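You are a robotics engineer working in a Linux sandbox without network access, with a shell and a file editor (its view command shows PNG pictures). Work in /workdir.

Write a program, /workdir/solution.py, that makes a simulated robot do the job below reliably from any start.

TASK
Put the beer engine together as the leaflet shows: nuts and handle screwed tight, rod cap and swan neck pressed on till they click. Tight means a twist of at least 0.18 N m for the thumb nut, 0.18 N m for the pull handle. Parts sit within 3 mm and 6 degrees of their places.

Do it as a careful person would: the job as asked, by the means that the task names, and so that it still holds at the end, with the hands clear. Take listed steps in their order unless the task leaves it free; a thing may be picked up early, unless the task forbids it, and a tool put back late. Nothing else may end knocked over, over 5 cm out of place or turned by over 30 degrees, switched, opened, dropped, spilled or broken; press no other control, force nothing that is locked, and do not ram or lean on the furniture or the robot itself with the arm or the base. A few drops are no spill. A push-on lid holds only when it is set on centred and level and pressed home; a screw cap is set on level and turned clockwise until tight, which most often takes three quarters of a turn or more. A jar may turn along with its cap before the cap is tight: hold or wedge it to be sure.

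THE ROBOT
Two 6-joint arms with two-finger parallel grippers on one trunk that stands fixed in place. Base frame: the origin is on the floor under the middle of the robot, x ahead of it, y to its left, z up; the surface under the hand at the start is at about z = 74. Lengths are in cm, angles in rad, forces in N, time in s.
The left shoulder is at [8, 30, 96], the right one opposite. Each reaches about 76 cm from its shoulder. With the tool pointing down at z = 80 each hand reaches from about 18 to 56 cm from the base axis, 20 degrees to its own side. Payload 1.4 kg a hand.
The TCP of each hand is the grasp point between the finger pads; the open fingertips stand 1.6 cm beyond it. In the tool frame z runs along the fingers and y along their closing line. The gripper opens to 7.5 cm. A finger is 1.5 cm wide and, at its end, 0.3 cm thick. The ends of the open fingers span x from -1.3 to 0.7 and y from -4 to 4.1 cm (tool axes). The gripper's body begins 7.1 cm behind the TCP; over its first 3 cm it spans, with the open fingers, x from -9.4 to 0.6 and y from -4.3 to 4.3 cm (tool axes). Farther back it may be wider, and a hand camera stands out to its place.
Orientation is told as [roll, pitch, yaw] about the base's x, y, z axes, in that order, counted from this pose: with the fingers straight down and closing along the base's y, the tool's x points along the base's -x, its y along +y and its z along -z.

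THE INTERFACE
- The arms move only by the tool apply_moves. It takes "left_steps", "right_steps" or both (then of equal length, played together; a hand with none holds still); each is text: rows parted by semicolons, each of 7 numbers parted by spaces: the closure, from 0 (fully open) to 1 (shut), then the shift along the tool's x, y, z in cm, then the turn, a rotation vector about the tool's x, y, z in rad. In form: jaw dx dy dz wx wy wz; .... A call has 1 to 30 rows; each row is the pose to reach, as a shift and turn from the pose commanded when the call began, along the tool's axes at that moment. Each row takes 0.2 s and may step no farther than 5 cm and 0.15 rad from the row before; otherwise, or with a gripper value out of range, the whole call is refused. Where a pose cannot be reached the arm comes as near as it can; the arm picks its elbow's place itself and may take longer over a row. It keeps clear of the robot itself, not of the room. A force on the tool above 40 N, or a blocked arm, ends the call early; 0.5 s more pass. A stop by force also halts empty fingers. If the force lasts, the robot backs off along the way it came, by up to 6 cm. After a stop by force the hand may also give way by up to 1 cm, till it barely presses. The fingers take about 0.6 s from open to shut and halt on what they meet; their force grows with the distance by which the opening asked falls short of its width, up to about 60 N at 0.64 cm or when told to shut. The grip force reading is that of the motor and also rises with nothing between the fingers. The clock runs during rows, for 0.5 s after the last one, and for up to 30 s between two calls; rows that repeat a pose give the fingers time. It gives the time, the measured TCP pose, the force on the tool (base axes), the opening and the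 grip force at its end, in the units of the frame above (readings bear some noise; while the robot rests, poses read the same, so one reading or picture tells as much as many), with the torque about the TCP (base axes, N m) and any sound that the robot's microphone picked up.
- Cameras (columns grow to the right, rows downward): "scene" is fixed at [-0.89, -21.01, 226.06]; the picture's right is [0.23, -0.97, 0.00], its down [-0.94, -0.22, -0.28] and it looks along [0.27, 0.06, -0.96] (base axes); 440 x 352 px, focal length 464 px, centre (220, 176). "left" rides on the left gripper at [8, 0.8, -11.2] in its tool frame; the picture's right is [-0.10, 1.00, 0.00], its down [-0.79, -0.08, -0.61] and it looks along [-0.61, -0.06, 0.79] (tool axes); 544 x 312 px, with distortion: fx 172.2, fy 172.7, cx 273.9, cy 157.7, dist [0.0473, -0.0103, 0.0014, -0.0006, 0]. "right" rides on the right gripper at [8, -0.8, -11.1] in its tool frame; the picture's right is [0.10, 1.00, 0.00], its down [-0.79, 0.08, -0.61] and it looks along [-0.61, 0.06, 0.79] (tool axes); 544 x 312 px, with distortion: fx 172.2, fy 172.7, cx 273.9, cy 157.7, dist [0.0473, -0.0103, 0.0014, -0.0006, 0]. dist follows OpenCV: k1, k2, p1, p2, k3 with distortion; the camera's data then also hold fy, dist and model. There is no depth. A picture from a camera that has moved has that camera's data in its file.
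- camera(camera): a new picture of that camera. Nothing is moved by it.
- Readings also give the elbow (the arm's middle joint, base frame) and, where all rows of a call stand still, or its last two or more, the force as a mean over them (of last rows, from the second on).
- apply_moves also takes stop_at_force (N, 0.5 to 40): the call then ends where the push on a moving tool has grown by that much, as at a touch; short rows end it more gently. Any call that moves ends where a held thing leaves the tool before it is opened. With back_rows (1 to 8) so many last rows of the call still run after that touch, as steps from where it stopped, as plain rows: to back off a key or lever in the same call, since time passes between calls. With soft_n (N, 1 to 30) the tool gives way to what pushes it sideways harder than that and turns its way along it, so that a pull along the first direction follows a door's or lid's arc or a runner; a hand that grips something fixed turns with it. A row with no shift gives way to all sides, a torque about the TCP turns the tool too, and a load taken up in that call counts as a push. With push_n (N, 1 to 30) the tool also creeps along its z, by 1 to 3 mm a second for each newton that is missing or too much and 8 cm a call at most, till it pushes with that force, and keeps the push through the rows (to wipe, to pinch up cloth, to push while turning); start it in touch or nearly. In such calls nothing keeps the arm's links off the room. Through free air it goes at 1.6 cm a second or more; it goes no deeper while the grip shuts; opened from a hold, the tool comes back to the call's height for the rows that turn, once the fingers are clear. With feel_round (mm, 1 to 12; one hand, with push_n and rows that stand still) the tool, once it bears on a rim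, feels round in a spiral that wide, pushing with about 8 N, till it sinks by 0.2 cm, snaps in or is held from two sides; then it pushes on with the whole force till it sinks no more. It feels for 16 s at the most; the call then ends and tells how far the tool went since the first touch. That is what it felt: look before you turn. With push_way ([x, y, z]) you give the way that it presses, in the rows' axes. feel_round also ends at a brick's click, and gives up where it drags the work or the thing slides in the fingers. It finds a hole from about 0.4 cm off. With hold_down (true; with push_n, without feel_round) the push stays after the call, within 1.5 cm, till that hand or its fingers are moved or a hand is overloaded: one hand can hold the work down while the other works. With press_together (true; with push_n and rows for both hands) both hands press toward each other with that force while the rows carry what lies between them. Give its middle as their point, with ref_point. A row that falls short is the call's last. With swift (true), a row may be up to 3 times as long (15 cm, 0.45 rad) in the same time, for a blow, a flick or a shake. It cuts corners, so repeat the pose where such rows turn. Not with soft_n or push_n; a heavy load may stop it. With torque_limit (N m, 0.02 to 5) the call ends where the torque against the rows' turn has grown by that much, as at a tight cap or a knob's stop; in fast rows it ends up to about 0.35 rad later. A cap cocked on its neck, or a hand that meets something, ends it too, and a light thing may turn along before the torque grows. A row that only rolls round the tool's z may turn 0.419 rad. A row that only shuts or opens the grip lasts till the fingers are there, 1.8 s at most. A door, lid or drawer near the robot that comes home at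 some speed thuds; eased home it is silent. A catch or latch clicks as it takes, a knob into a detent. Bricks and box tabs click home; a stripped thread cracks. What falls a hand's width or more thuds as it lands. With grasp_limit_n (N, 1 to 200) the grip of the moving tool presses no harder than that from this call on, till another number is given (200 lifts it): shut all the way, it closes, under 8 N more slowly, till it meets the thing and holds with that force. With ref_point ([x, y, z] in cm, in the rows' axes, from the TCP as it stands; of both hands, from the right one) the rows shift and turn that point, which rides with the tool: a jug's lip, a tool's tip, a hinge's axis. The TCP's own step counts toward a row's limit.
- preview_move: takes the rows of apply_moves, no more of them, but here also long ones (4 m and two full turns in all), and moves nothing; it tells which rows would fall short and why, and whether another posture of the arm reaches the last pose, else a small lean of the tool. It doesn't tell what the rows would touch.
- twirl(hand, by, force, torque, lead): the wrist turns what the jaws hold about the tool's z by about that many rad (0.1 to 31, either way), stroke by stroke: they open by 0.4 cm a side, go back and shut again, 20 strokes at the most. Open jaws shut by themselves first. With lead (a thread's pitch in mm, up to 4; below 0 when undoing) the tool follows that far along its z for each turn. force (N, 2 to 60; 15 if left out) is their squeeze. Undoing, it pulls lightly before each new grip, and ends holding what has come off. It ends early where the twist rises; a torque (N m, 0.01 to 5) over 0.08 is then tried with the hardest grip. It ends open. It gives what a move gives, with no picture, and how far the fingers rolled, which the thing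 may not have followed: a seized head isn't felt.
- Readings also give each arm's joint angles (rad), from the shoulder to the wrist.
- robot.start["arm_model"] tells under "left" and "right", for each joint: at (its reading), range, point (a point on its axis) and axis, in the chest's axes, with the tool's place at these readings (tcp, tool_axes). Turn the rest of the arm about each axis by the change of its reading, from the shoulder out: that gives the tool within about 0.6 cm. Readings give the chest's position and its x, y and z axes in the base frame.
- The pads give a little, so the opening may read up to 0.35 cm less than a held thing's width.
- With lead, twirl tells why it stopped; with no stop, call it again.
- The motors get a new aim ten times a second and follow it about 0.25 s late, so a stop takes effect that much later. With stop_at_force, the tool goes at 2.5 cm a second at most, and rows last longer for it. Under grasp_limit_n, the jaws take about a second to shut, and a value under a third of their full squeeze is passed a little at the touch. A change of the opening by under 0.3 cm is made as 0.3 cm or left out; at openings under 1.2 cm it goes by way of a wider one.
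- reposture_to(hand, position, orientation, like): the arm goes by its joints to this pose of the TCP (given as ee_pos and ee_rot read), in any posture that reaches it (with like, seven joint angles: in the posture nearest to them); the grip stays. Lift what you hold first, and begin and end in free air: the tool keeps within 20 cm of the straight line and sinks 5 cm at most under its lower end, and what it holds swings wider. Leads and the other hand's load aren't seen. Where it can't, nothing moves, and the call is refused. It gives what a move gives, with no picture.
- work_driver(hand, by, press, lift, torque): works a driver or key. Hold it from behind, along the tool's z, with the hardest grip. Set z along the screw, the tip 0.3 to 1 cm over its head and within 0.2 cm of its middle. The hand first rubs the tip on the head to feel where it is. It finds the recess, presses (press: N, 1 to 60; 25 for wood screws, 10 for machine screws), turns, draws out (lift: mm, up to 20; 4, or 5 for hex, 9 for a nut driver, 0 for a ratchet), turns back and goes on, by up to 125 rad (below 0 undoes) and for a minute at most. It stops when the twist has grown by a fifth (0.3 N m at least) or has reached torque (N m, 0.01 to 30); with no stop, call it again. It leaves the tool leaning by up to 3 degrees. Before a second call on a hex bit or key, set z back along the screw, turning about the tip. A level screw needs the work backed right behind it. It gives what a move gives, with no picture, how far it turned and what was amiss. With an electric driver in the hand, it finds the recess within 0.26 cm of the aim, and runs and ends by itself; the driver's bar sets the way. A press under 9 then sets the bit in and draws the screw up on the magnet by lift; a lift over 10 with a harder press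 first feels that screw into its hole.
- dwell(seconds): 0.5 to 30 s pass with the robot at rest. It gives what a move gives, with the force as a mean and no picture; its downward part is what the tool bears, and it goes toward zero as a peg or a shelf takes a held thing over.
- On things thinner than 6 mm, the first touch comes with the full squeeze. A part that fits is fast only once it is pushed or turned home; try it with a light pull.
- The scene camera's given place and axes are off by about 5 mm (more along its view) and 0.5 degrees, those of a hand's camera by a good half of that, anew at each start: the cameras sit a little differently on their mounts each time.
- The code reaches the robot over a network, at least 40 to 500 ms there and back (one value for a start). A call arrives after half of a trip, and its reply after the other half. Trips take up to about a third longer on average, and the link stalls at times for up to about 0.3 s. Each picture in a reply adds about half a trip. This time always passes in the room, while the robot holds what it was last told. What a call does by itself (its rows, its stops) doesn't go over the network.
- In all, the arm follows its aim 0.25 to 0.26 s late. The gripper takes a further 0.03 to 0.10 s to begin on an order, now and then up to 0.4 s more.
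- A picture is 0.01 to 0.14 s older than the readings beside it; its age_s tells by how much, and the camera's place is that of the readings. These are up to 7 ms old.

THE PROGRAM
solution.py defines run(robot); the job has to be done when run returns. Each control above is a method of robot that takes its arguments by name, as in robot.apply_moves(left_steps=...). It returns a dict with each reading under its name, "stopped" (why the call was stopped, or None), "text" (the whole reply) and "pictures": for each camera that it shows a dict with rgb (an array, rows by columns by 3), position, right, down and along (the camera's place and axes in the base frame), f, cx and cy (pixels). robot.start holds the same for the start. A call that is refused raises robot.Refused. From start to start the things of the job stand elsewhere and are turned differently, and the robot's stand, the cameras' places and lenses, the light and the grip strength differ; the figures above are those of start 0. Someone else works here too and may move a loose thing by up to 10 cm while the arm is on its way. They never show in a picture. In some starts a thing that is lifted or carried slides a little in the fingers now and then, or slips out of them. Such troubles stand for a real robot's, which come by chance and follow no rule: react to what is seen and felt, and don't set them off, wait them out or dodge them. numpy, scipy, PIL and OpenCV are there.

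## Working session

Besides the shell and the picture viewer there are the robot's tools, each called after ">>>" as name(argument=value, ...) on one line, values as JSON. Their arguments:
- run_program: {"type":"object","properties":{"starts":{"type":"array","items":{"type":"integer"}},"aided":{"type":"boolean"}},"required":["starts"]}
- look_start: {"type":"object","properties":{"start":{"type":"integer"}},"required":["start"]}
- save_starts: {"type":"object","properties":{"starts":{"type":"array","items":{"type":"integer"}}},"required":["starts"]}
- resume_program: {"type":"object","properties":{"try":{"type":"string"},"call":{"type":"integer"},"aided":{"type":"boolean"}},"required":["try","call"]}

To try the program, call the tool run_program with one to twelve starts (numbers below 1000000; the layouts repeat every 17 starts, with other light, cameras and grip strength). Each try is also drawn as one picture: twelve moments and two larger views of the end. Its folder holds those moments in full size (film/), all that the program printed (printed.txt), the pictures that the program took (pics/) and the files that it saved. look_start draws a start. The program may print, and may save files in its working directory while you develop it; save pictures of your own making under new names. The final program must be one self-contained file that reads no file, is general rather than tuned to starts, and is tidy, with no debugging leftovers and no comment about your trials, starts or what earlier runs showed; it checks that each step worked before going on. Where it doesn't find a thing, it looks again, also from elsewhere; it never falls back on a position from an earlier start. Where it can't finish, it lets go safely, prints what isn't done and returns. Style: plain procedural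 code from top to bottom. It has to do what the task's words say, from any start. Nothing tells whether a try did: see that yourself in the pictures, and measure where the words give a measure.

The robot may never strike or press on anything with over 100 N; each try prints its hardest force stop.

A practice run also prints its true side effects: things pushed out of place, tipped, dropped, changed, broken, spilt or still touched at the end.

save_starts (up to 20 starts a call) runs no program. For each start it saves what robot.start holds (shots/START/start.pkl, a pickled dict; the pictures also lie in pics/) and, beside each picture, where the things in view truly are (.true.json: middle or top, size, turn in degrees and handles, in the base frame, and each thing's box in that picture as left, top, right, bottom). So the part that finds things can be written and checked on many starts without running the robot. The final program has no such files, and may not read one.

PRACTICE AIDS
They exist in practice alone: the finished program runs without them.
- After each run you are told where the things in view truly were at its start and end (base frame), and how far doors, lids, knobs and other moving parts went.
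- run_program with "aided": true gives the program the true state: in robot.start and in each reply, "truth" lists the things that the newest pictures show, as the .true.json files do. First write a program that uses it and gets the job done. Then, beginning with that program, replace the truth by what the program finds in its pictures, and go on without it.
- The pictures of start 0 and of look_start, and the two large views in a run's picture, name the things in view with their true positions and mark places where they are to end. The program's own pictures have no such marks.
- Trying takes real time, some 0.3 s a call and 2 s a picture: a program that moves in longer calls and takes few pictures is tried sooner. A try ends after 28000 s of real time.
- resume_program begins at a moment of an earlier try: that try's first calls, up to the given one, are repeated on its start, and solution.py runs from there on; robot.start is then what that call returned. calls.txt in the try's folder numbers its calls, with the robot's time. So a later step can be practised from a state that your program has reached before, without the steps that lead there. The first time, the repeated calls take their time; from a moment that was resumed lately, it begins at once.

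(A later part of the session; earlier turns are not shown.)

```bash
cd /workdir && cat src/85_seat.py src/90_main.py
```

```text
# ---------------------------------------------------------------- seating parts

def named(name):
    return next((thing for thing in world.things if thing.name == name), None)


def target(step, move, gap):
    """The pose of the part when it is the gap short of its seat, for one or many gaps."""
    off = np.zeros(3)
    if step.support and np.max(gap) > step.guided:
        off = (carry(step.support.T, [step.mate]) - carry(world.engine @ step.support.seat, [step.mate]))[0] * (1, 1, 0)
    return pose(off + move.aside + np.multiply.outer(gap, way_out(step))) @ move.place


def hold_at(arm, place):
    """The tool pose that puts the held part at a pose."""
    return place @ inverse(arm.load.in_hand)


def gap_of(step, move, T=None):
    """How far a pose of the part is from the seat; without a pose, by the arm's readings."""
    T = now(move.arm) @ move.arm.load.in_hand if T is None else T
    return (T - move.place)[:3, 3] @ way_out(step)


def choose_stand(part, step, move):
    """Picks how the hand will stand at the seat, by how the part truly sits in it."""
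    G, widths, worth = held_grips(part)
    score, tools, backs = seat_stands(move.arm, part, step, G, widths)
    score *= worth * (length((G - G[0])[:, :3, 3]) < 0.5) * (pace(G, G[0]) < 4)
    if score.max() <= 0:
        raise Trouble(f"the {part.name} sits badly in the hand")
    best = np.unravel_index(score.argmax(), score.shape)
    move.place, move.back, move.aside = tools[best] @ inverse(G[best[1]]), backs[best], np.zeros(3)


def find_from_outside(arm, places, busy):
    """Corrects where a hand is whose own camera misses the engine, by two views of its load from the other hand."""
    part, watcher, views, tool = arm.load, other(arm), [], now(arm)
    for second in (True, False):
        post_watcher(watcher, part, places, busy, second)
        views.append(look(watcher))
    if all([locate(view, None) for view in views]):
        sights, play = [(view, cover(view, part)) for view in views], np.hstack([0.4 * np.eye(6, 3), grip_play(part)])
        found = fit(sights, part.shape, tool @ part.in_hand, tool, play, 8, True)
        if found.scores.min() > 0.15:
            arm.stand = moved(arm.stand, tool, play[:, :3] @ found.x[:3])


def bring(part, step, move):
    """Carries the part to before its seat and posts the other hand as a watcher."""
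    arm, first = move.arm, step.entries[0]
    check_load(arm)
    arm.stand = arm.base
    choose_stand(part, step, move)
    hovers = first + np.array([1.5, 1.2, 0.9, 0.6])
    hover = hovers[np.argmax(slack(arm, angles(arm, hold_at(arm, target(step, move, hovers)))) > 0.02)]
    places = target(step, move, [first, 0, hover])
    tools = hold_at(arm, places)
    travel(arm, tools[2])
    swept = [turned(tools[1], places[1], angle) for angle in np.arange(1, step.sweep, 5) * 5 * DEG]
    busy = [*tools, pose(move.back) @ tools[1], *swept]
    post_watcher(other(arm), part, places[:2], busy)
    check_load(arm)
    if measure(arm, step.support, afresh=True).counts[0] < 100:
        check_load(arm)
        find_from_outside(arm, places[:2], busy)
        measure(arm, step.support, afresh=True)
    move.in_hand = part.in_hand


def line_up(step, move, gap, within=0.12, rounds=3):
    """Brings the held part straight before its seat, by what both cameras show.

    It always comes in along the way to the seat, so that the joints' friction acts as it will further on.
    """
    arm = move.arm
    for gain in (0.9, 0.6, 0.6, 0.6)[:rounds]:
        goals = hold_at(arm, target(step, move, gap + np.array([0.4, 0.25, 0.1, 0])))
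        send(arm, np.concatenate([straight(now(arm), goals[0], 0.8), goals]))
        learn_lag(arm, goals[-1], gain)
        measure(arm, step.support)
        error = miss(arm.load.T, target(step, move, gap))
        if length(np.cross(error[:3], way_out(step))) < within and length(error[3:]) < 0.025:
            return


def advance(step, move, gap, most):
    """Moves the held part along its way until the readings put it at the gap, or the most force does not move it.

    A part that sticks is moved on by force, as aiming far ahead of it would bend the wrist and cock the part.
    """
    arm, way = move.arm, -way_out(step)
    (soft, strength), here = softness(arm, way), gap_of(step, move)
    told, bearing, force, gone = here, arm.bearing, arm.bearing, 0.3
    while here > gap + 0.08 and not world.clicked:
        goal = max(here - np.clip(0.25 + gone, 0.25, 0.7), gap)
        limit = max(min(most, strength) - (here - goal) / soft, 0)
        force, rows = min(force, limit), int(abs(told - goal) / 0.16) + 2
        send(arm, hold_at(arm, target(step, move, np.linspace(told, goal, rows)[1:])),
             np.outer(np.linspace(bearing, force, rows)[1:], way))
        gone, here, told, bearing = here - gap_of(step, move), gap_of(step, move), goal, force
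        if gone < 0.08 and force > limit - 1:
            return
        force = max(force + 0.8 * (here - goal) / soft + 2.3 * (gone < 0.08), 0)


def seen_gap(part, step, move):
    """Measures the gap in new pictures, as the readings miss how the arm bends and the part slides under a push."""
    measure(move.arm, step.support, bearing=True)
    return gap_of(step, move, part.T)


def enter(part, step, move, entry):
    """Tries with light touches, on a spiral round the aim, until the part has found the hole or peg at this gap."""
    pitch = 0.07 + 0.035 * any(failed is move for failed in part.failures)
    for attempt in range(14):
        move.aside = (world.engine @ step.seat @ spin(EZ, 2.4 * attempt))[:3, 0] * pitch * (np.sign(attempt) + np.sqrt(attempt))
        line_up(step, move, entry + 0.3, rounds=2 if attempt else 3)
        if pace(inverse(part.in_hand), inverse(move.in_hand)) > 3.5:
            raise Trouble(f"the {part.name} has turned in the hand")
        check_room(move.arm, hold_at(move.arm, move.place))
        for most in (7 + attempt / 4, 14, 21, 28)[:4 if step.tight else 2]:
            advance(step, move, max(entry - 0.9, -0.15), most)
            gap = seen_gap(part, step, move)
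            if gap < max(entry - 0.5, step.home) or world.clicked:
                return gap
            if gap > entry - 0.25:
                break
        if attempt > 3 and not part.sure:
            break
    raise Trouble(f"the {part.name} does not find its way in")


def insert(part, step, move):
    """Leads the part past each place where it has to enter, and on till it is home; gives the gap that is left."""
    move.arm.way_back = (step.entries[0] + 1) * way_out(step)
    gap = enter(part, step, move, step.entries[0])
    for entry in step.entries[1:]:
        advance(step, move, entry + 0.7, 10)
        gap = enter(part, step, move, entry)
    for most in (10, 18, 26, 26, 32, 32)[:6 if step.tight else 3]:
        if not world.clicked and (gap > step.home * (0.65 if step.tight else 1) or most == 10 and step.finish is release):
            with suppress(Trouble):
                advance(step, move, gap_of(step, move) - max(gap, 0) - (0.8 if step.tight else 0.3), most)
            gap = seen_gap(part, step, move)
    if gap > step.home + 0.5 * step.pressed and not world.clicked:
        raise Trouble(f"the {part.name} does not go home")
    return gap


def check_seat(part, gaps_left=()):
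    """Finds a part that was let go at its seat with both cameras; it may sit askew, or be stuck at about one of the gaps."""
    sights = seat_sights([look(arm) for arm in world.arms], part)
    fits = [fit(sights, part.shape, T, T @ pose(part.kind.middle), (0.12, 0.12, 0.22, 0.03, 0.03, 0.03), 5, True)
            for T in part.T @ pose(on_axis(0, *gaps_left))]
    found = max(fits, key=lambda found: found.score + 0.07 * (found is fits[0]))
    askew = fit(sights, part.shape, part.T, part.T, (0.25, 0.25, 0.5, 0.13, 0.13, 0.06), 8, True)
    found = askew if askew.score > found.score + 0.18 else found
    part.T = found.T
    return found


# ---------------------------------------------------------------- the job

def fetch(part, step):
    """Takes a part in a grip that can bring it to its seat, putting it down and gripping it anew where needed."""
    for _ in range(4):
        calibrate()
        move = plan_move(part, step)
        part.failures.append(move)
        take(part, move)
        part.failures.pop()
        if move.final:
            return
        check_load(move.arm)
        put_down(part, move)
    raise Trouble(f"no grip brings the {part.name} to its place")


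def is_home(step, found):
    """Whether a fit shows a part on its seat. The ring may lean round the boss, as the cylinder pushes it down."""
    off = inverse(world.engine @ step.seat) @ found.T
    leaning = step.fasten is tamp and length(off[:2, 3]) < 0.25 and off[2, 3] < 1.15
    askew = length(untwist(off @ KINDS[step.name].spins)[:, 3:]).min()
    deep = -0.38 < off[2, 3] < (step.home + 0.03 if step.tight else 0.38)
    return found.score > 0.1 and (leaning or deep and length(off[:2, 3]) < 0.5 and askew < 9 * DEG)


def find_at_seat(part, step):
    """The best fit, in pictures from near by, of a part that is on its seat or stuck on its way there."""
    part.T = world.engine @ step.seat
    views = [view for view, _ in seat_sights(close_views(part), part)]
    read_colours(views, part)
    places = pose(np.outer(np.arange(0, step.entries[0] + 0.8, 0.6), way_out(step))) @ part.T
    straight_on, askew = (examine(views, part, places, (0.12, 0.12, 0.2, lean, lean, 0.04))[0] for lean in (0.02, 0.12))
    return askew if askew.score > straight_on.score + 0.06 else straight_on


def find_again(part, step):
    """Looks for a part that no hand holds: at its seat if it was last near there, and then all over the table."""
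    calibrate()
    last, seat, part.placed = part.T, world.engine @ step.seat, False
    found = find_at_seat(part, step) if length((last - seat)[:3, 3]) < step.entries[0] + 3 else SimpleNamespace(merit=0)
    if found.merit < 0.25:
        views = survey(table_views)
        learn_from(views)
        read_colours(views)
        find_moved(views, part)
        read_colours(views, part)
        look_closer(part, rank(views, part, [*guesses(views, part)] + [last] * (not found.merit)))
        if part.sure and part.merit > 1.3 * found.merit:
            if length((part.T - last)[:3, 3]) > 1.5:
                part.failures, part.lift, part.doubts = [], 2.5 * EZ, 0
            return
    if found.merit < 0.1:
        part.T = last
        raise Trouble(f"the {part.name} is not in sight")
    off = inverse(seat) @ found.T
    caught = length(off[:2, 3]) < 0.6 and off[2, 3] < 1.2 and (off[2, 2] > np.cos(9 * DEG) or step.fasten is tamp)
    part.placed = (caught and part.doubts < 2 if step.fasten else is_home(step, found)) and world.clicked >= step.pressed
    part.T, part.sure, part.lift, part.lean = found.T, True, (step.entries[0] + 1.5 - off[2, 3]) * way_out(step), 0.04


def recover(part, step):
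    """After a mishap, draws the hands back. A part that sits well in the hand gets a second try; any other is looked for."""
    for arm in world.arms:
        if arm.load and world.clicked:
            let_go(arm, part.move, step.wider)
        free_hand(arm)
    if any(arm.load for arm in world.arms):
        part.failures.append(part.move)
        if sum(move is part.move for move in part.failures) > part.sure:
            lay_aside(part, part.move)
            look_closer(part, [SimpleNamespace(T=part.T, merit=1)])
    else:
        for arm in world.arms:
            park(arm)
        find_again(part, step)


def carry_out(step, part):
    """Does one step of the leaflet and checks it, with several attempts."""
    part.seat, step.support, world.clicked = step.seat, named(step.on), False
    for attempt in range(9):
        try:
            if attempt or not part.sure:
                recover(part, step)
            if not part.placed:
                if not any(arm.load for arm in world.arms):
                    fetch(part, step)
                bring(part, step, part.move)
                insert(part, step, part.move)
                step.finish(part, step, part.move)
                part.placed, part.T = True, part.T if step.fasten else world.engine @ step.seat
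            if step.fasten:
                step.fasten(part)
            if not is_home(step, check_seat(part, (0.6, 1.2))):
                raise Trouble(f"the {part.name} is not on its seat")
            part.T = world.engine @ step.seat
            return
        except MISHAPS as trouble:
            print(f"{step.name}: {trouble}")
    raise Trouble(f"the {step.name} could not be fitted")


def clear_hands():
    """Puts down whatever is still held and takes both arms away."""
    for action in (free_hand, lambda arm: arm.load and lay_aside(arm.load, arm.load.move), park):
        for arm in world.arms:
            try:
                action(arm)
            except MISHAPS as trouble:
                print(f"clearing the hands: {trouble}")


def begin(robot):
    """Sets up the arms' records and surveys the table, again from elsewhere if something is not found."""
    world.robot, world.chance = robot, np.random.default_rng(0)
    world.arms = [new_arm(side, robot.start) for side in ("left", "right")]
    for _ in range(3):
        try:
            return get_bearings()
        except MISHAPS as trouble:
            print(f"survey: {trouble}")
    raise Trouble("the things were not found")


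def run(robot):
    steps = list(STEPS)
    try:
        begin(robot)
        while steps:
            carry_out(steps[0], next(thing for thing in world.things if thing.name == steps[0].name and not thing.placed))
            steps.pop(0)
        print("The beer engine is put together.")
    except Trouble as trouble:
        print(f"Stopped, as {trouble}. Not fitted: {', '.join(step.name for step in steps)}.")
    clear_hands()
```

```bash
cd /workdir && cat src/86_finish.py src/88_steps.py
```

```text
# ---------------------------------------------------------------- making parts fast

PITCH, STROKE_LOSS, LOOSE, TIGHT = 0.1, 6 * DEG, 0.12, 0.3


def release(part, step, move):
    """Eases the push on a seated part, all but a little on a tight one, and lets go of it."""
    glide(move.arm, hold_at(move.arm, target(step, move, gap_of(step, move, part.T) - 0.3 * step.tight)))
    let_go(move.arm, move, step.wider)


def hook(part, step, move):
    """Draws the ring's low side against the boss, lowers its high side past the boss's rim and lets it fall."""
    arm, drawn = move.arm, pose(-0.28 * unit(move.place[:3, 2] * (1, 1, 0))) @ move.place
    level = pose(drawn[:3, 3] - 0.3 * EZ, upright_to(drawn[:3, 2]).T @ drawn[:3, :3])
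    tools = hold_at(arm, between(drawn, level, np.linspace(0, 0.85, 6)))
    free = np.cumprod(ease(arm, shift(z=0.6) @ tools, move.width + step.wider, obstacles()) > 0)
    send(arm, np.concatenate([straight(now(arm), tools[0], 0.1), tools[:free.sum()]]))
    let_go(arm, move, step.wider)


def tamp(part):
    """Strokes the ring's high side down with the shut fingers, best laid across its wall, for as long as it sits askew."""
    arm, seat = part.move.arm, world.engine @ part.seat
    aside, swing, tilt = (a.ravel() * DEG for a in np.meshgrid(range(-40, 41, 10), range(0, 360, 15), range(10, 70, 5)))
    for out in (2.82, 2.72, 2.9):
        part.T = seat
        off, part.T = inverse(seat) @ check_seat(part).T, seat
        if off[2, 3] < 0.3 and off[2, 2] > np.cos(6 * DEG) or length(off[:2, 3]) > 0.8:
            return
        tips = pose(np.outer(0.3 * np.maximum(np.sin(swing), 0), EY)) @ pose([[(0, out, 3.4)], [(0, out, 2.7)], [(0, out + 0.1, 1)]])
        strokes = (seat @ spin(EZ, np.arctan2(off[0, 2], -off[1, 2]) + aside) @ tips
                   @ spin(EZ, swing) @ spin(EY, -tilt) @ pose(axes=DOWN) @ shift(-0.47, 0, -1.55))
        score = np.min([ease(arm, shift(z=0.1) @ tools, 0, obstacles(part), 0.35) for tools in strokes], 0)
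        if score.max() <= 0:
            break
        above, near, down = strokes[:, np.argmax(score * np.cos(aside) * (1.3 + np.sin(swing)))]
        set_jaws(arm, 0)
        travel(arm, above)
        arm.way_back = 2.5 * EZ
        find_hand(arm, CAMERA_PLAY, part)
        glide(arm, near, 0.3)
        learn_lag(arm, near, 0.7)
        send(arm, between(near, down, np.linspace(0, 1, 12)), np.outer(np.maximum(np.linspace(-2, 3, 12), 0), -EZ))
        back_off(arm)
    part.doubts += 1


def press(part, step, move):
    """Presses the held part on, straight and ever harder, until it clicks. The wrist may give out at the hardest pushes."""
    arm, way, across = move.arm, -way_out(step), np.zeros(3)
    goal = hold_at(arm, target(step, move, gap_of(step, move, part.T) - 0.2))
    for force in range(11, 39, 3):
        if not world.clicked:
            with suppress(Trouble):
                send(arm, [goal] * 2, force * way + across)
                across += 0.5 * (arm.force - (arm.force @ way) * way)
    if not world.clicked:
        raise Trouble(f"the {part.name} does not click")
    seen_gap(part, step, move)
    release(part, step, move)


def hand_at(move, angle):
    """The tool round a threaded part, after one or many clockwise turns."""
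    return turned(move.place @ shift(z=0.15) @ move.G, move.place, angle)


def turning_arc(part, move):
    """The turns between which the open hand keeps clear."""
    turns = np.arange(-10, 76, 2.5) * DEG
    free = ease(move.arm, hand_at(move, turns), move.width + 0.7, obstacles(part))
    blocked = free < min(0.45, 0.8 * free[4])
    turns = turns[~blocked & (np.cumsum(blocked) == np.cumsum(blocked)[4])]
    return turns[0], max(turns[-1], turns[0] + 12 * DEG)


def start_thread(part, step, move):
    """Sets the held part on its thread, gives it a first turn and opens the hand round it."""
    arm = move.arm
    advance(step, move, gap_of(step, move) - 0.5, 8)
    tool = hold_at(arm, target(step, move, seen_gap(part, step, move)))
    move.place, move.held = target(step, move, 0), max(arm.width, move.held - 0.1)
    arm.load, arm.way_back = None, move.back
    send(arm, turned(tool, move.place, np.arange(0, turning_arc(part, move)[1], 4 * DEG)))
    set_jaws(arm, move.width + 0.6)


def wind(part, move, way):
    """Turns a part by about this way down its thread, in light strokes; ends open."""
    sense, angle = np.sign(way), abs(way) / PITCH * 2 * np.pi
    start, end = turning_arc(part, move)[::int(sense)]
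    count = int(angle / (abs(end - start) - STROKE_LOSS)) + 1
    forth = np.linspace(start, start + sense * (angle / count + STROKE_LOSS), int(abs(end - start) / 0.14) + 2)
    stroke = np.r_[forth[-2::-1], start - 0.01 * sense, forth[1:], forth[-1] + 0.01 * sense]
    wide, shut = 1 - (move.width + 0.6) / OPEN, 1 - (move.held - 0.17) / OPEN
    jaws, each = np.r_[[wide] * (len(forth) - 1), [shut] * len(forth), wide], max(30 // len(stroke), 1)
    glide(move.arm, hand_at(move, forth[-1]))
    for done in range(0, count, each):
        repeats = min(each, count - done)
        send(move.arm, hand_at(move, np.tile(stroke, repeats)), jaws=np.tile(jaws, repeats), grasp_limit_n=200)
        learn_lag(move.arm, hand_at(move, stroke[-1]), 0.3)
    part.T = shift(z=-way) @ part.T


def thread_gap(part, move):
    """How far a part on its thread still is from its seat."""
    found = check_seat(part)
    off = inverse(move.place) @ found.T
    if found.score < 0.08 or length(off[:2, 3]) > 0.6 or off[2, 2] < np.cos(9 * DEG):
        raise Trouble(f"the {part.name} is not on its thread")
    part.T = move.place @ shift(z=off[2, 3])
    return off[2, 3]


def run_down(part, move):
    """Turns a part down its thread until it is nearly seated."""
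    gap = thread_gap(part, move)
    for _ in range(int(gap / 0.15) + 3):
        way = min(gap - LOOSE, 0.2)
        if way > 0.025:
            wind(part, move, way)
            gap = (gap - way + thread_gap(part, move)) / 2
    if gap > LOOSE + 0.2:
        part.doubts += 1
        raise Trouble(f"the {part.name} does not run down its thread")


def tighten(part, move, torque):
    """Turns a part with the hardest grip until it stands up to the torque right at the start of a stroke."""
    arm, (start, end) = move.arm, turning_arc(part, move)
    for _ in range(int(25 / (end - start)) + 3):
        glide(arm, hand_at(move, start))
        settle(arm, hand_at(move, start), 0.1, 1)
        set_jaws(arm, 0, grasp_limit_n=200)
        if arm.width < move.held - 0.5:
            raise Trouble(f"the hand missed the {part.name}")
        before = now(arm)
        tight = (send(arm, hand_at(move, start + np.arange(1, 6) * 1.2 * DEG), torque_limit=torque)["stopped"]
                 or send(arm, hand_at(move, np.arange(start + 7 * DEG, end, 2 * DEG)[:30]), torque_limit=0.8 * torque)["stopped"]
                 and abs(miss(before, now(arm))[5]) < 10 * DEG)
        set_jaws(arm, move.width + 0.6)
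        if tight:
            return
    raise Trouble(f"the {part.name} does not get tight")


def leave(move):
    """Takes the open hand off a threaded part."""
    glide(move.arm, hand_at(move, 0))
    back_off(move.arm)
    resync(move.arm)


def reach_for(part, move):
    """Brings the open hand back round a threaded part, and the other hand to where it sees it."""
    arm, tool = move.arm, hand_at(move, 0)
    arm.stand = arm.base
    travel(arm, pose(move.back) @ tool, min(move.width + 0.8, OPEN))
    post_watcher(other(arm), part, part.T[None], [*hand_at(move, np.linspace(*turning_arc(part, move), 4)), now(arm)])
    arm.way_back = move.back
    for share, play in ((0.4, None), (0, CAMERA_PLAY)):
        find_hand(arm, play, part)
        glide(arm, pose(share * move.back) @ tool, 0.7)
        learn_lag(arm, pose(share * move.back) @ tool, 0.7)


def screw(part, torque=0):
    """Runs a part down its thread, and tightens it if a torque is given; ends with the hand round it."""
    if part.move.arm.way_back is None:
        reach_for(part, part.move)
    run_down(part, part.move)
    if torque:
        tighten(part, part.move, torque)


def screw_loosely(part):
    """Runs the first nut down to just above the head, which it would lever up if it bore on it alone."""
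    screw(part)
    head = named("cylinder head")
    dip, head.T = -(inverse(world.engine) @ check_seat(head).T)[2, 1], world.engine @ head.seat
    if dip > 1.5 * DEG:
        wind(part, part.move, -0.8 * dip - 0.05)
    leave(part.move)


def screw_pair(part):
    """Makes the second nut snug, then tightens the first and the second in turn."""
    first = next(thing for thing in world.things if thing.name == part.name and thing is not part)
    for nut, torque in ((part, 0.4 * TIGHT), (first, TIGHT), (part, TIGHT)):
        screw(nut, torque)
        leave(nut.move)


def screw_tight(part):
    screw(part, TIGHT)
    leave(part.move)


def spout_angle(part):
    """How far the swan neck is turned on its seat, by pictures from several sides."""
    part.T = seat = world.engine @ part.seat
    part.T = fit(seat_sights(close_views(part), part), part.shape, seat, seat, (0.06, 0.06, 0.1, 0.008, 0.008, 0.08), 8, True).T
    return heading(inverse(seat) @ part.T)


def check_spout(part):
    """A swan neck that has clicked does not turn, so it has to come off again if it points the wrong way."""
    if abs(spout_angle(part)) > 3.2 * DEG:
        part.doubts += 2
        raise Trouble(f"the {part.name} points past the drip catcher")


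# ---------------------------------------------------------------- the leaflet's steps

def new_step(name, seat, entries, home=0.25, finish=release, fasten=None, wider=0.7, on=None, mate=None, guided=-9,
             leans=np.eye(4)[None], tight=False):
    """A step puts a part on its seat, a pose in the engine frame, coming in along the seat's z.

    Entries are the distances from the seat at which it has to find a hole or a peg, and it is home when
    it is that near. Where it goes onto another part, the mate is the point of that part which it meets,
    and which guides it down to the given distance. A tight part may need a firm push all the way.
    """
    return SimpleNamespace(name=name, seat=seat, entries=entries, home=home, finish=finish, fasten=fasten, wider=wider,
                           on=on, mate=mate, guided=guided, leans=leans, tight=tight, pressed=finish is press,
                           sweep=16 if finish is start_thread else 1)


def hinged(*degrees):
    """Leans about a part's near edge."""
    return shift(y=-2.8) @ spin(EX, np.array(degrees) * DEG) @ shift(y=2.8)


STEPS = [
    new_step("sealing ring", shift(z=2.07), [0.45], 0.3, hook, tamp, wider=0.9,
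             leans=np.concatenate([ROUND[::4] @ shift(0, -0.2, 1.45) @ spin(EX, lean * DEG) for lean in (7, 13)])),
    new_step("inlet poppet", shift(z=2.5), [1.02], wider=0.6),
    new_step("pump cylinder", shift(z=2.57), [0.95], wider=0.8),
    new_step("piston", shift(z=3.78), [6.3], 0.35, wider=0.8, on="pump cylinder", mate=(0, 0, 7.5), tight=True),
    new_step("cylinder head", shift(z=9.76), [6.0, 2.49], wider=0.8),
    new_step("thumb nut", shift(0, STUD, 11.31), [1.3], 0.95, start_thread, screw_loosely),
    new_step("thumb nut", shift(0, -STUD, 11.31), [1.3], 0.95, start_thread, screw_pair),
    new_step("gland bush", shift(z=10.32), [5.48, 3.18, 0.98], on="piston", mate=(0, 0, 11), guided=1.8, tight=True),
    new_step("rocker arm", shift(POST, 0, 13.56), [2.35], 0.3),
    new_step("rod cap", shift(z=14.62), [1.2], 0.8, press, on="piston", mate=(0, 0, 11.9)),
    new_step("pivot pin", shift(POST, 2.39, 14.74) @ SIDEWAYS, [4.45], tight=True),
    new_step("drip catcher", shift(-11.2, 0.04, 2.07), [0.62], leans=hinged(0, 5, 10, 15, 20)),
    new_step("swan neck", shift(OUTLET, 0, 10.76), [1.57], 0.3, press, check_spout, wider=0.8,
             on="cylinder head", mate=(OUTLET, 0, 2.5)),
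    new_step("pump clip", shift(POST, 0, 15.91), [2.78, 1.14], 0.35, on="rocker arm", mate=(0, 0, 3.5),
             leans=np.concatenate([hinged(0, 3) @ spin(EZ, yaw * DEG) for yaw in (-3, 0, 3)])),
    new_step("pull handle", shift(POST, 0, 17.12), [1.57], 1.0, start_thread, screw_tight, on="rocker arm", mate=(0, 0, 5)),
]
```

```bash
cd /workdir && python3 dev/lg.py 55:72 285 800 | cut -c1-220 | head -150
```

```text
== 055_start72
285 CHECK cylinder head [-.02 .09 9.81] z[-.4 -.4] yaw0.2 sc [.55 .46] e-t [.07 .08 .09] tt 0 z [83.7, 86.3]
285 STEP 5 thumb nut (379, 137)
285 PLAN thumb nut left score .27 final True width 2.6 tilt 50 az 10 G [-.66 . 1.9]
296 load .37 [49] e-t [.17 .25 .11] tt 0 z [76.3, 77.9]
299 load .38 [39] e-t [.33 .52 .09] tt 1 z [88.0, 89.6]
301 INHAND thumb nut [-.07 . -.05] [. . -.1]
301 m [.35 4.08 14.01] z[.3 .3] yaw99.6 sc [.46 .44 .49 .29] e-t [.28 .11 .] tt 1 z [88.0, 89.6] 
304 m [-.03 4.04 12.65] z[-1.4 6.2] yaw99.7 sc [.5 .37 .49 .29] e-t [.12 .11 -.16] tt 0 z [86.8, 88.4] 
307 m [-.22 4.29 12.8] z[.3 .8] yaw99.9 sc [.45 .33 .48 .21] e-t [.19 .08 -.21] tt 5 z [86.9, 88.8] 
310 m [-.07 4.37 12.94] z[-. .3] yaw100.1 sc [.46 .38 .49 .22] e-t [.17 .04 -.27] tt 6 z [87.0, 89.0] 
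318 m [.04 4.5 11.88] z[-.2 -.8] yaw100.2 sc [.48 .45 .5 .18] e-t [.19 .02 -.23] tt 6 z [85.9, 87.9] 
318 SEATED thumb nut .57 [.04 4.5 11.88] z[-.2 -.8] yaw100.2
322 m [.04 4.49 11.88] z[. -1.1] yaw100.3 sc [.47 .43 .49 .18] e-t [.17 .02 -.23] tt 6 z [85.9, 87.9] 
326 CHECK thumb nut [.04 4.49 11.94] z[-.4 -.9] yaw100.3 sc [.63 .16] e-t [.17 .02 -.07] tt 0 z [86.0, 87.6]
340 CHECK thumb nut [.03 4.33 11.75] z[-. -.1] yaw100.0 sc [.33 .1] e-t [.02 .03 -.06] tt 0 z [85.8, 87.4]
354 CHECK thumb nut [.01 4.34 11.56] z[-.1 .1] yaw100.0 sc [.36 .2] e-t [.03 .06 -.05] tt 0 z [85.6, 87.2]
364 CHECK thumb nut [.02 4.34 11.44] z[-. -.3] yaw100.0 sc [.41 .13] e-t [.02 .04 -.07] tt 0 z [85.5, 87.1]
366 CHECK cylinder head [-.03 .06 9.82] z[-1. -.2] yaw0.2 sc [.43 .55] e-t [.05 .11 .08] tt 0 z [83.7, 86.3]
370 CHECK thumb nut [.03 4.34 11.46] z[.1 -.] yaw100.0 sc [.45 .19] e-t [.03 .03 -.05] tt 0 z [85.5, 87.1]
370 STEP 6 thumb nut (379, 145)
370 PLAN thumb nut right score .84 final True width 2.6 tilt 45 az 55 G [-.88 . 2.04]
381 load .44 [53] e-t [-.07 .23 .07] tt 0 z [76.3, 77.9]
383  . r 9 at [4.72 -11.47 13.25] F [2 1 0] w .0  the held thing left the tool  the held thing left the tool
383 PRINT thumb nut: the right arm  the held thing left the tool
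415 engine seen right None
415 engine seen right None
422 AGAIN thumb nut [38.2 -4.6 74.6] tilt 0 yaw -151 merit .39 sure True err [-.9 1.9 -2.5] tt 0 yaw -6.0 placed False
422 PLAN thumb nut left score .72 final True width 2.6 tilt 50 az -15 G [-.95 . 2.26]
435 load .29 [51] e-t [.05 -.11 -.21] tt 180 z [76.3, 77.9]
438 load .38 [53] e-t [.36 .28 -.53] tt 179 z [88.6, 90.3]
440 INHAND thumb nut [.17 .02 -.02] [-.2 7.9 .1]
440 m [-.23 -4.95 13.95] z[3.3 8.2] yaw75.0 sc [.49 .39 .44 .13] e-t [.11 .11 -.67] tt 179 z [88.6, 90.3] 
443 m [-.4 -4.18 13.02] z[.3 .6] yaw75.3 sc [.5 .34 .45 .04] e-t [.18 .12 -.69] tt 172 z [87.5, 89.5] 
446 m [.02 -4.34 13.07] z[-.1 -.1] yaw75.0 sc [.5 .38 .44 .06] e-t [.21 .1 -.74] tt 171 z [87.6, 89.6] 
454 m [. -4.09 11.63] z[-.8 -.5] yaw75.0 sc [.49 .38 .44 .17] e-t [.25 .04 -.68] tt 171 z [86.1, 88.1] 
454 SEATED thumb nut .32 [. -4.09 11.63] z[-.8 -.5] yaw75.0
459 m [.04 -4.05 11.49] z[-1. -1.] yaw75.0 sc [.49 .43 .44 .04] e-t [.19 .1 -.62] tt 175 z [86.0, 87.8] 
463 CHECK thumb nut [.04 -4.05 11.43] z[-.5 -1.2] yaw75.0 sc [.34 .09] e-t [.18 .1 -.58] tt 180 z [86.0, 87.6]
572 PRINT thumb nut: the thumb nut does not get tight
582 ATSEAT thumb nut [-.02 -4.31 11.1] z[.1 -.1] yaw-.0 score .41 merit .45 e-t [-.09 .13 -.4] tt 180 z [85.7, 87.3]
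582 AGAIN thumb nut [52.6 2.7 85.9] tilt 0 yaw -90 merit .39 sure True err [-.1 .2 -.6] tt 180 yaw 34.0 placed True
590 CHECK thumb nut [-.01 -4.35 11.09] z[.2 -.1] yaw-.0 sc [.33 .22] e-t [-.1 .14 -.62] tt 180 z [85.7, 87.3]
669  . l 30 {'torque_limit': .096} at [-.69 -4.92 13.74] F [2 0 2] w 2.4  the torque grew by the amount asked  the torque grew by the amount asked
674  . l 5 {'torque_limit': .12} at [-.15 -5.15 13.68] F [-1 1 -1] w 2.46  the torque grew by the amount asked  the torque grew by the amount asked
685 CHECK thumb nut [.02 4.34 11.44] z[. -.] yaw-.0 sc [.36 .21] e-t [-.02 .09 -.07] tt 0 z [85.5, 87.1]
744  . l 12 {'torque_limit': .24} at [-.01 3.97 13.41] F [-3 3 0] w 2.42  the torque grew by the amount asked  the torque grew by the amount asked
749  . l 5 {'torque_limit': .3} at [.13 3.87 13.48] F [-4 2 -3] w 2.46  the torque grew by the amount asked  the torque grew by the amount asked
760 CHECK thumb nut [. -4.36 10.84] z[.1 -.2] yaw75.0 sc [.32 .21] e-t [-.12 .13 -.57] tt 180 z [85.4, 87.0]
763  . l 5 {'torque_limit': .3} at [-.16 -5.13 13.65] F [-1 0 0] w 2.46  the torque grew by the amount asked  the torque grew by the amount asked
768 CHECK thumb nut [.01 -4.35 10.83] z[.1 -.2] yaw75.0 sc [.33 .16] e-t [-.1 .12 -.58] tt 180 z [85.4, 87.0]
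768 PRINT thumb nut: the thumb nut is not on its seat
777 ATSEAT thumb nut [-.03 -4.34 10.87] z[-.1 .1] yaw0.0 score .34 merit .36 e-t [-.1 .14 -.1] tt 180 z [85.4, 87.0]
777 AGAIN thumb nut [52.6 2.7 85.7] tilt 0 yaw -90 merit .39 sure True err [-.1 .2 -.5] tt 180 yaw 167.0 placed True
785 CHECK thumb nut [-.02 -4.34 10.84] z[.1 -.1] yaw0.0 sc [.34 .3] e-t [-.11 .16 -.57] tt 180 z [85.4, 87.0]
789  . l 5 {'torque_limit': .12} at [-.17 -5.15 13.79] F [-2 2 0] w 2.42  the torque grew by the amount asked  the torque grew by the amount asked
800 CHECK thumb nut [.02 4.35 11.4] z[.1 -.1] yaw100.0 sc [.36 .14] e-t [-.01 .09 -.01] tt 0 z [85.4, 87.0]
```

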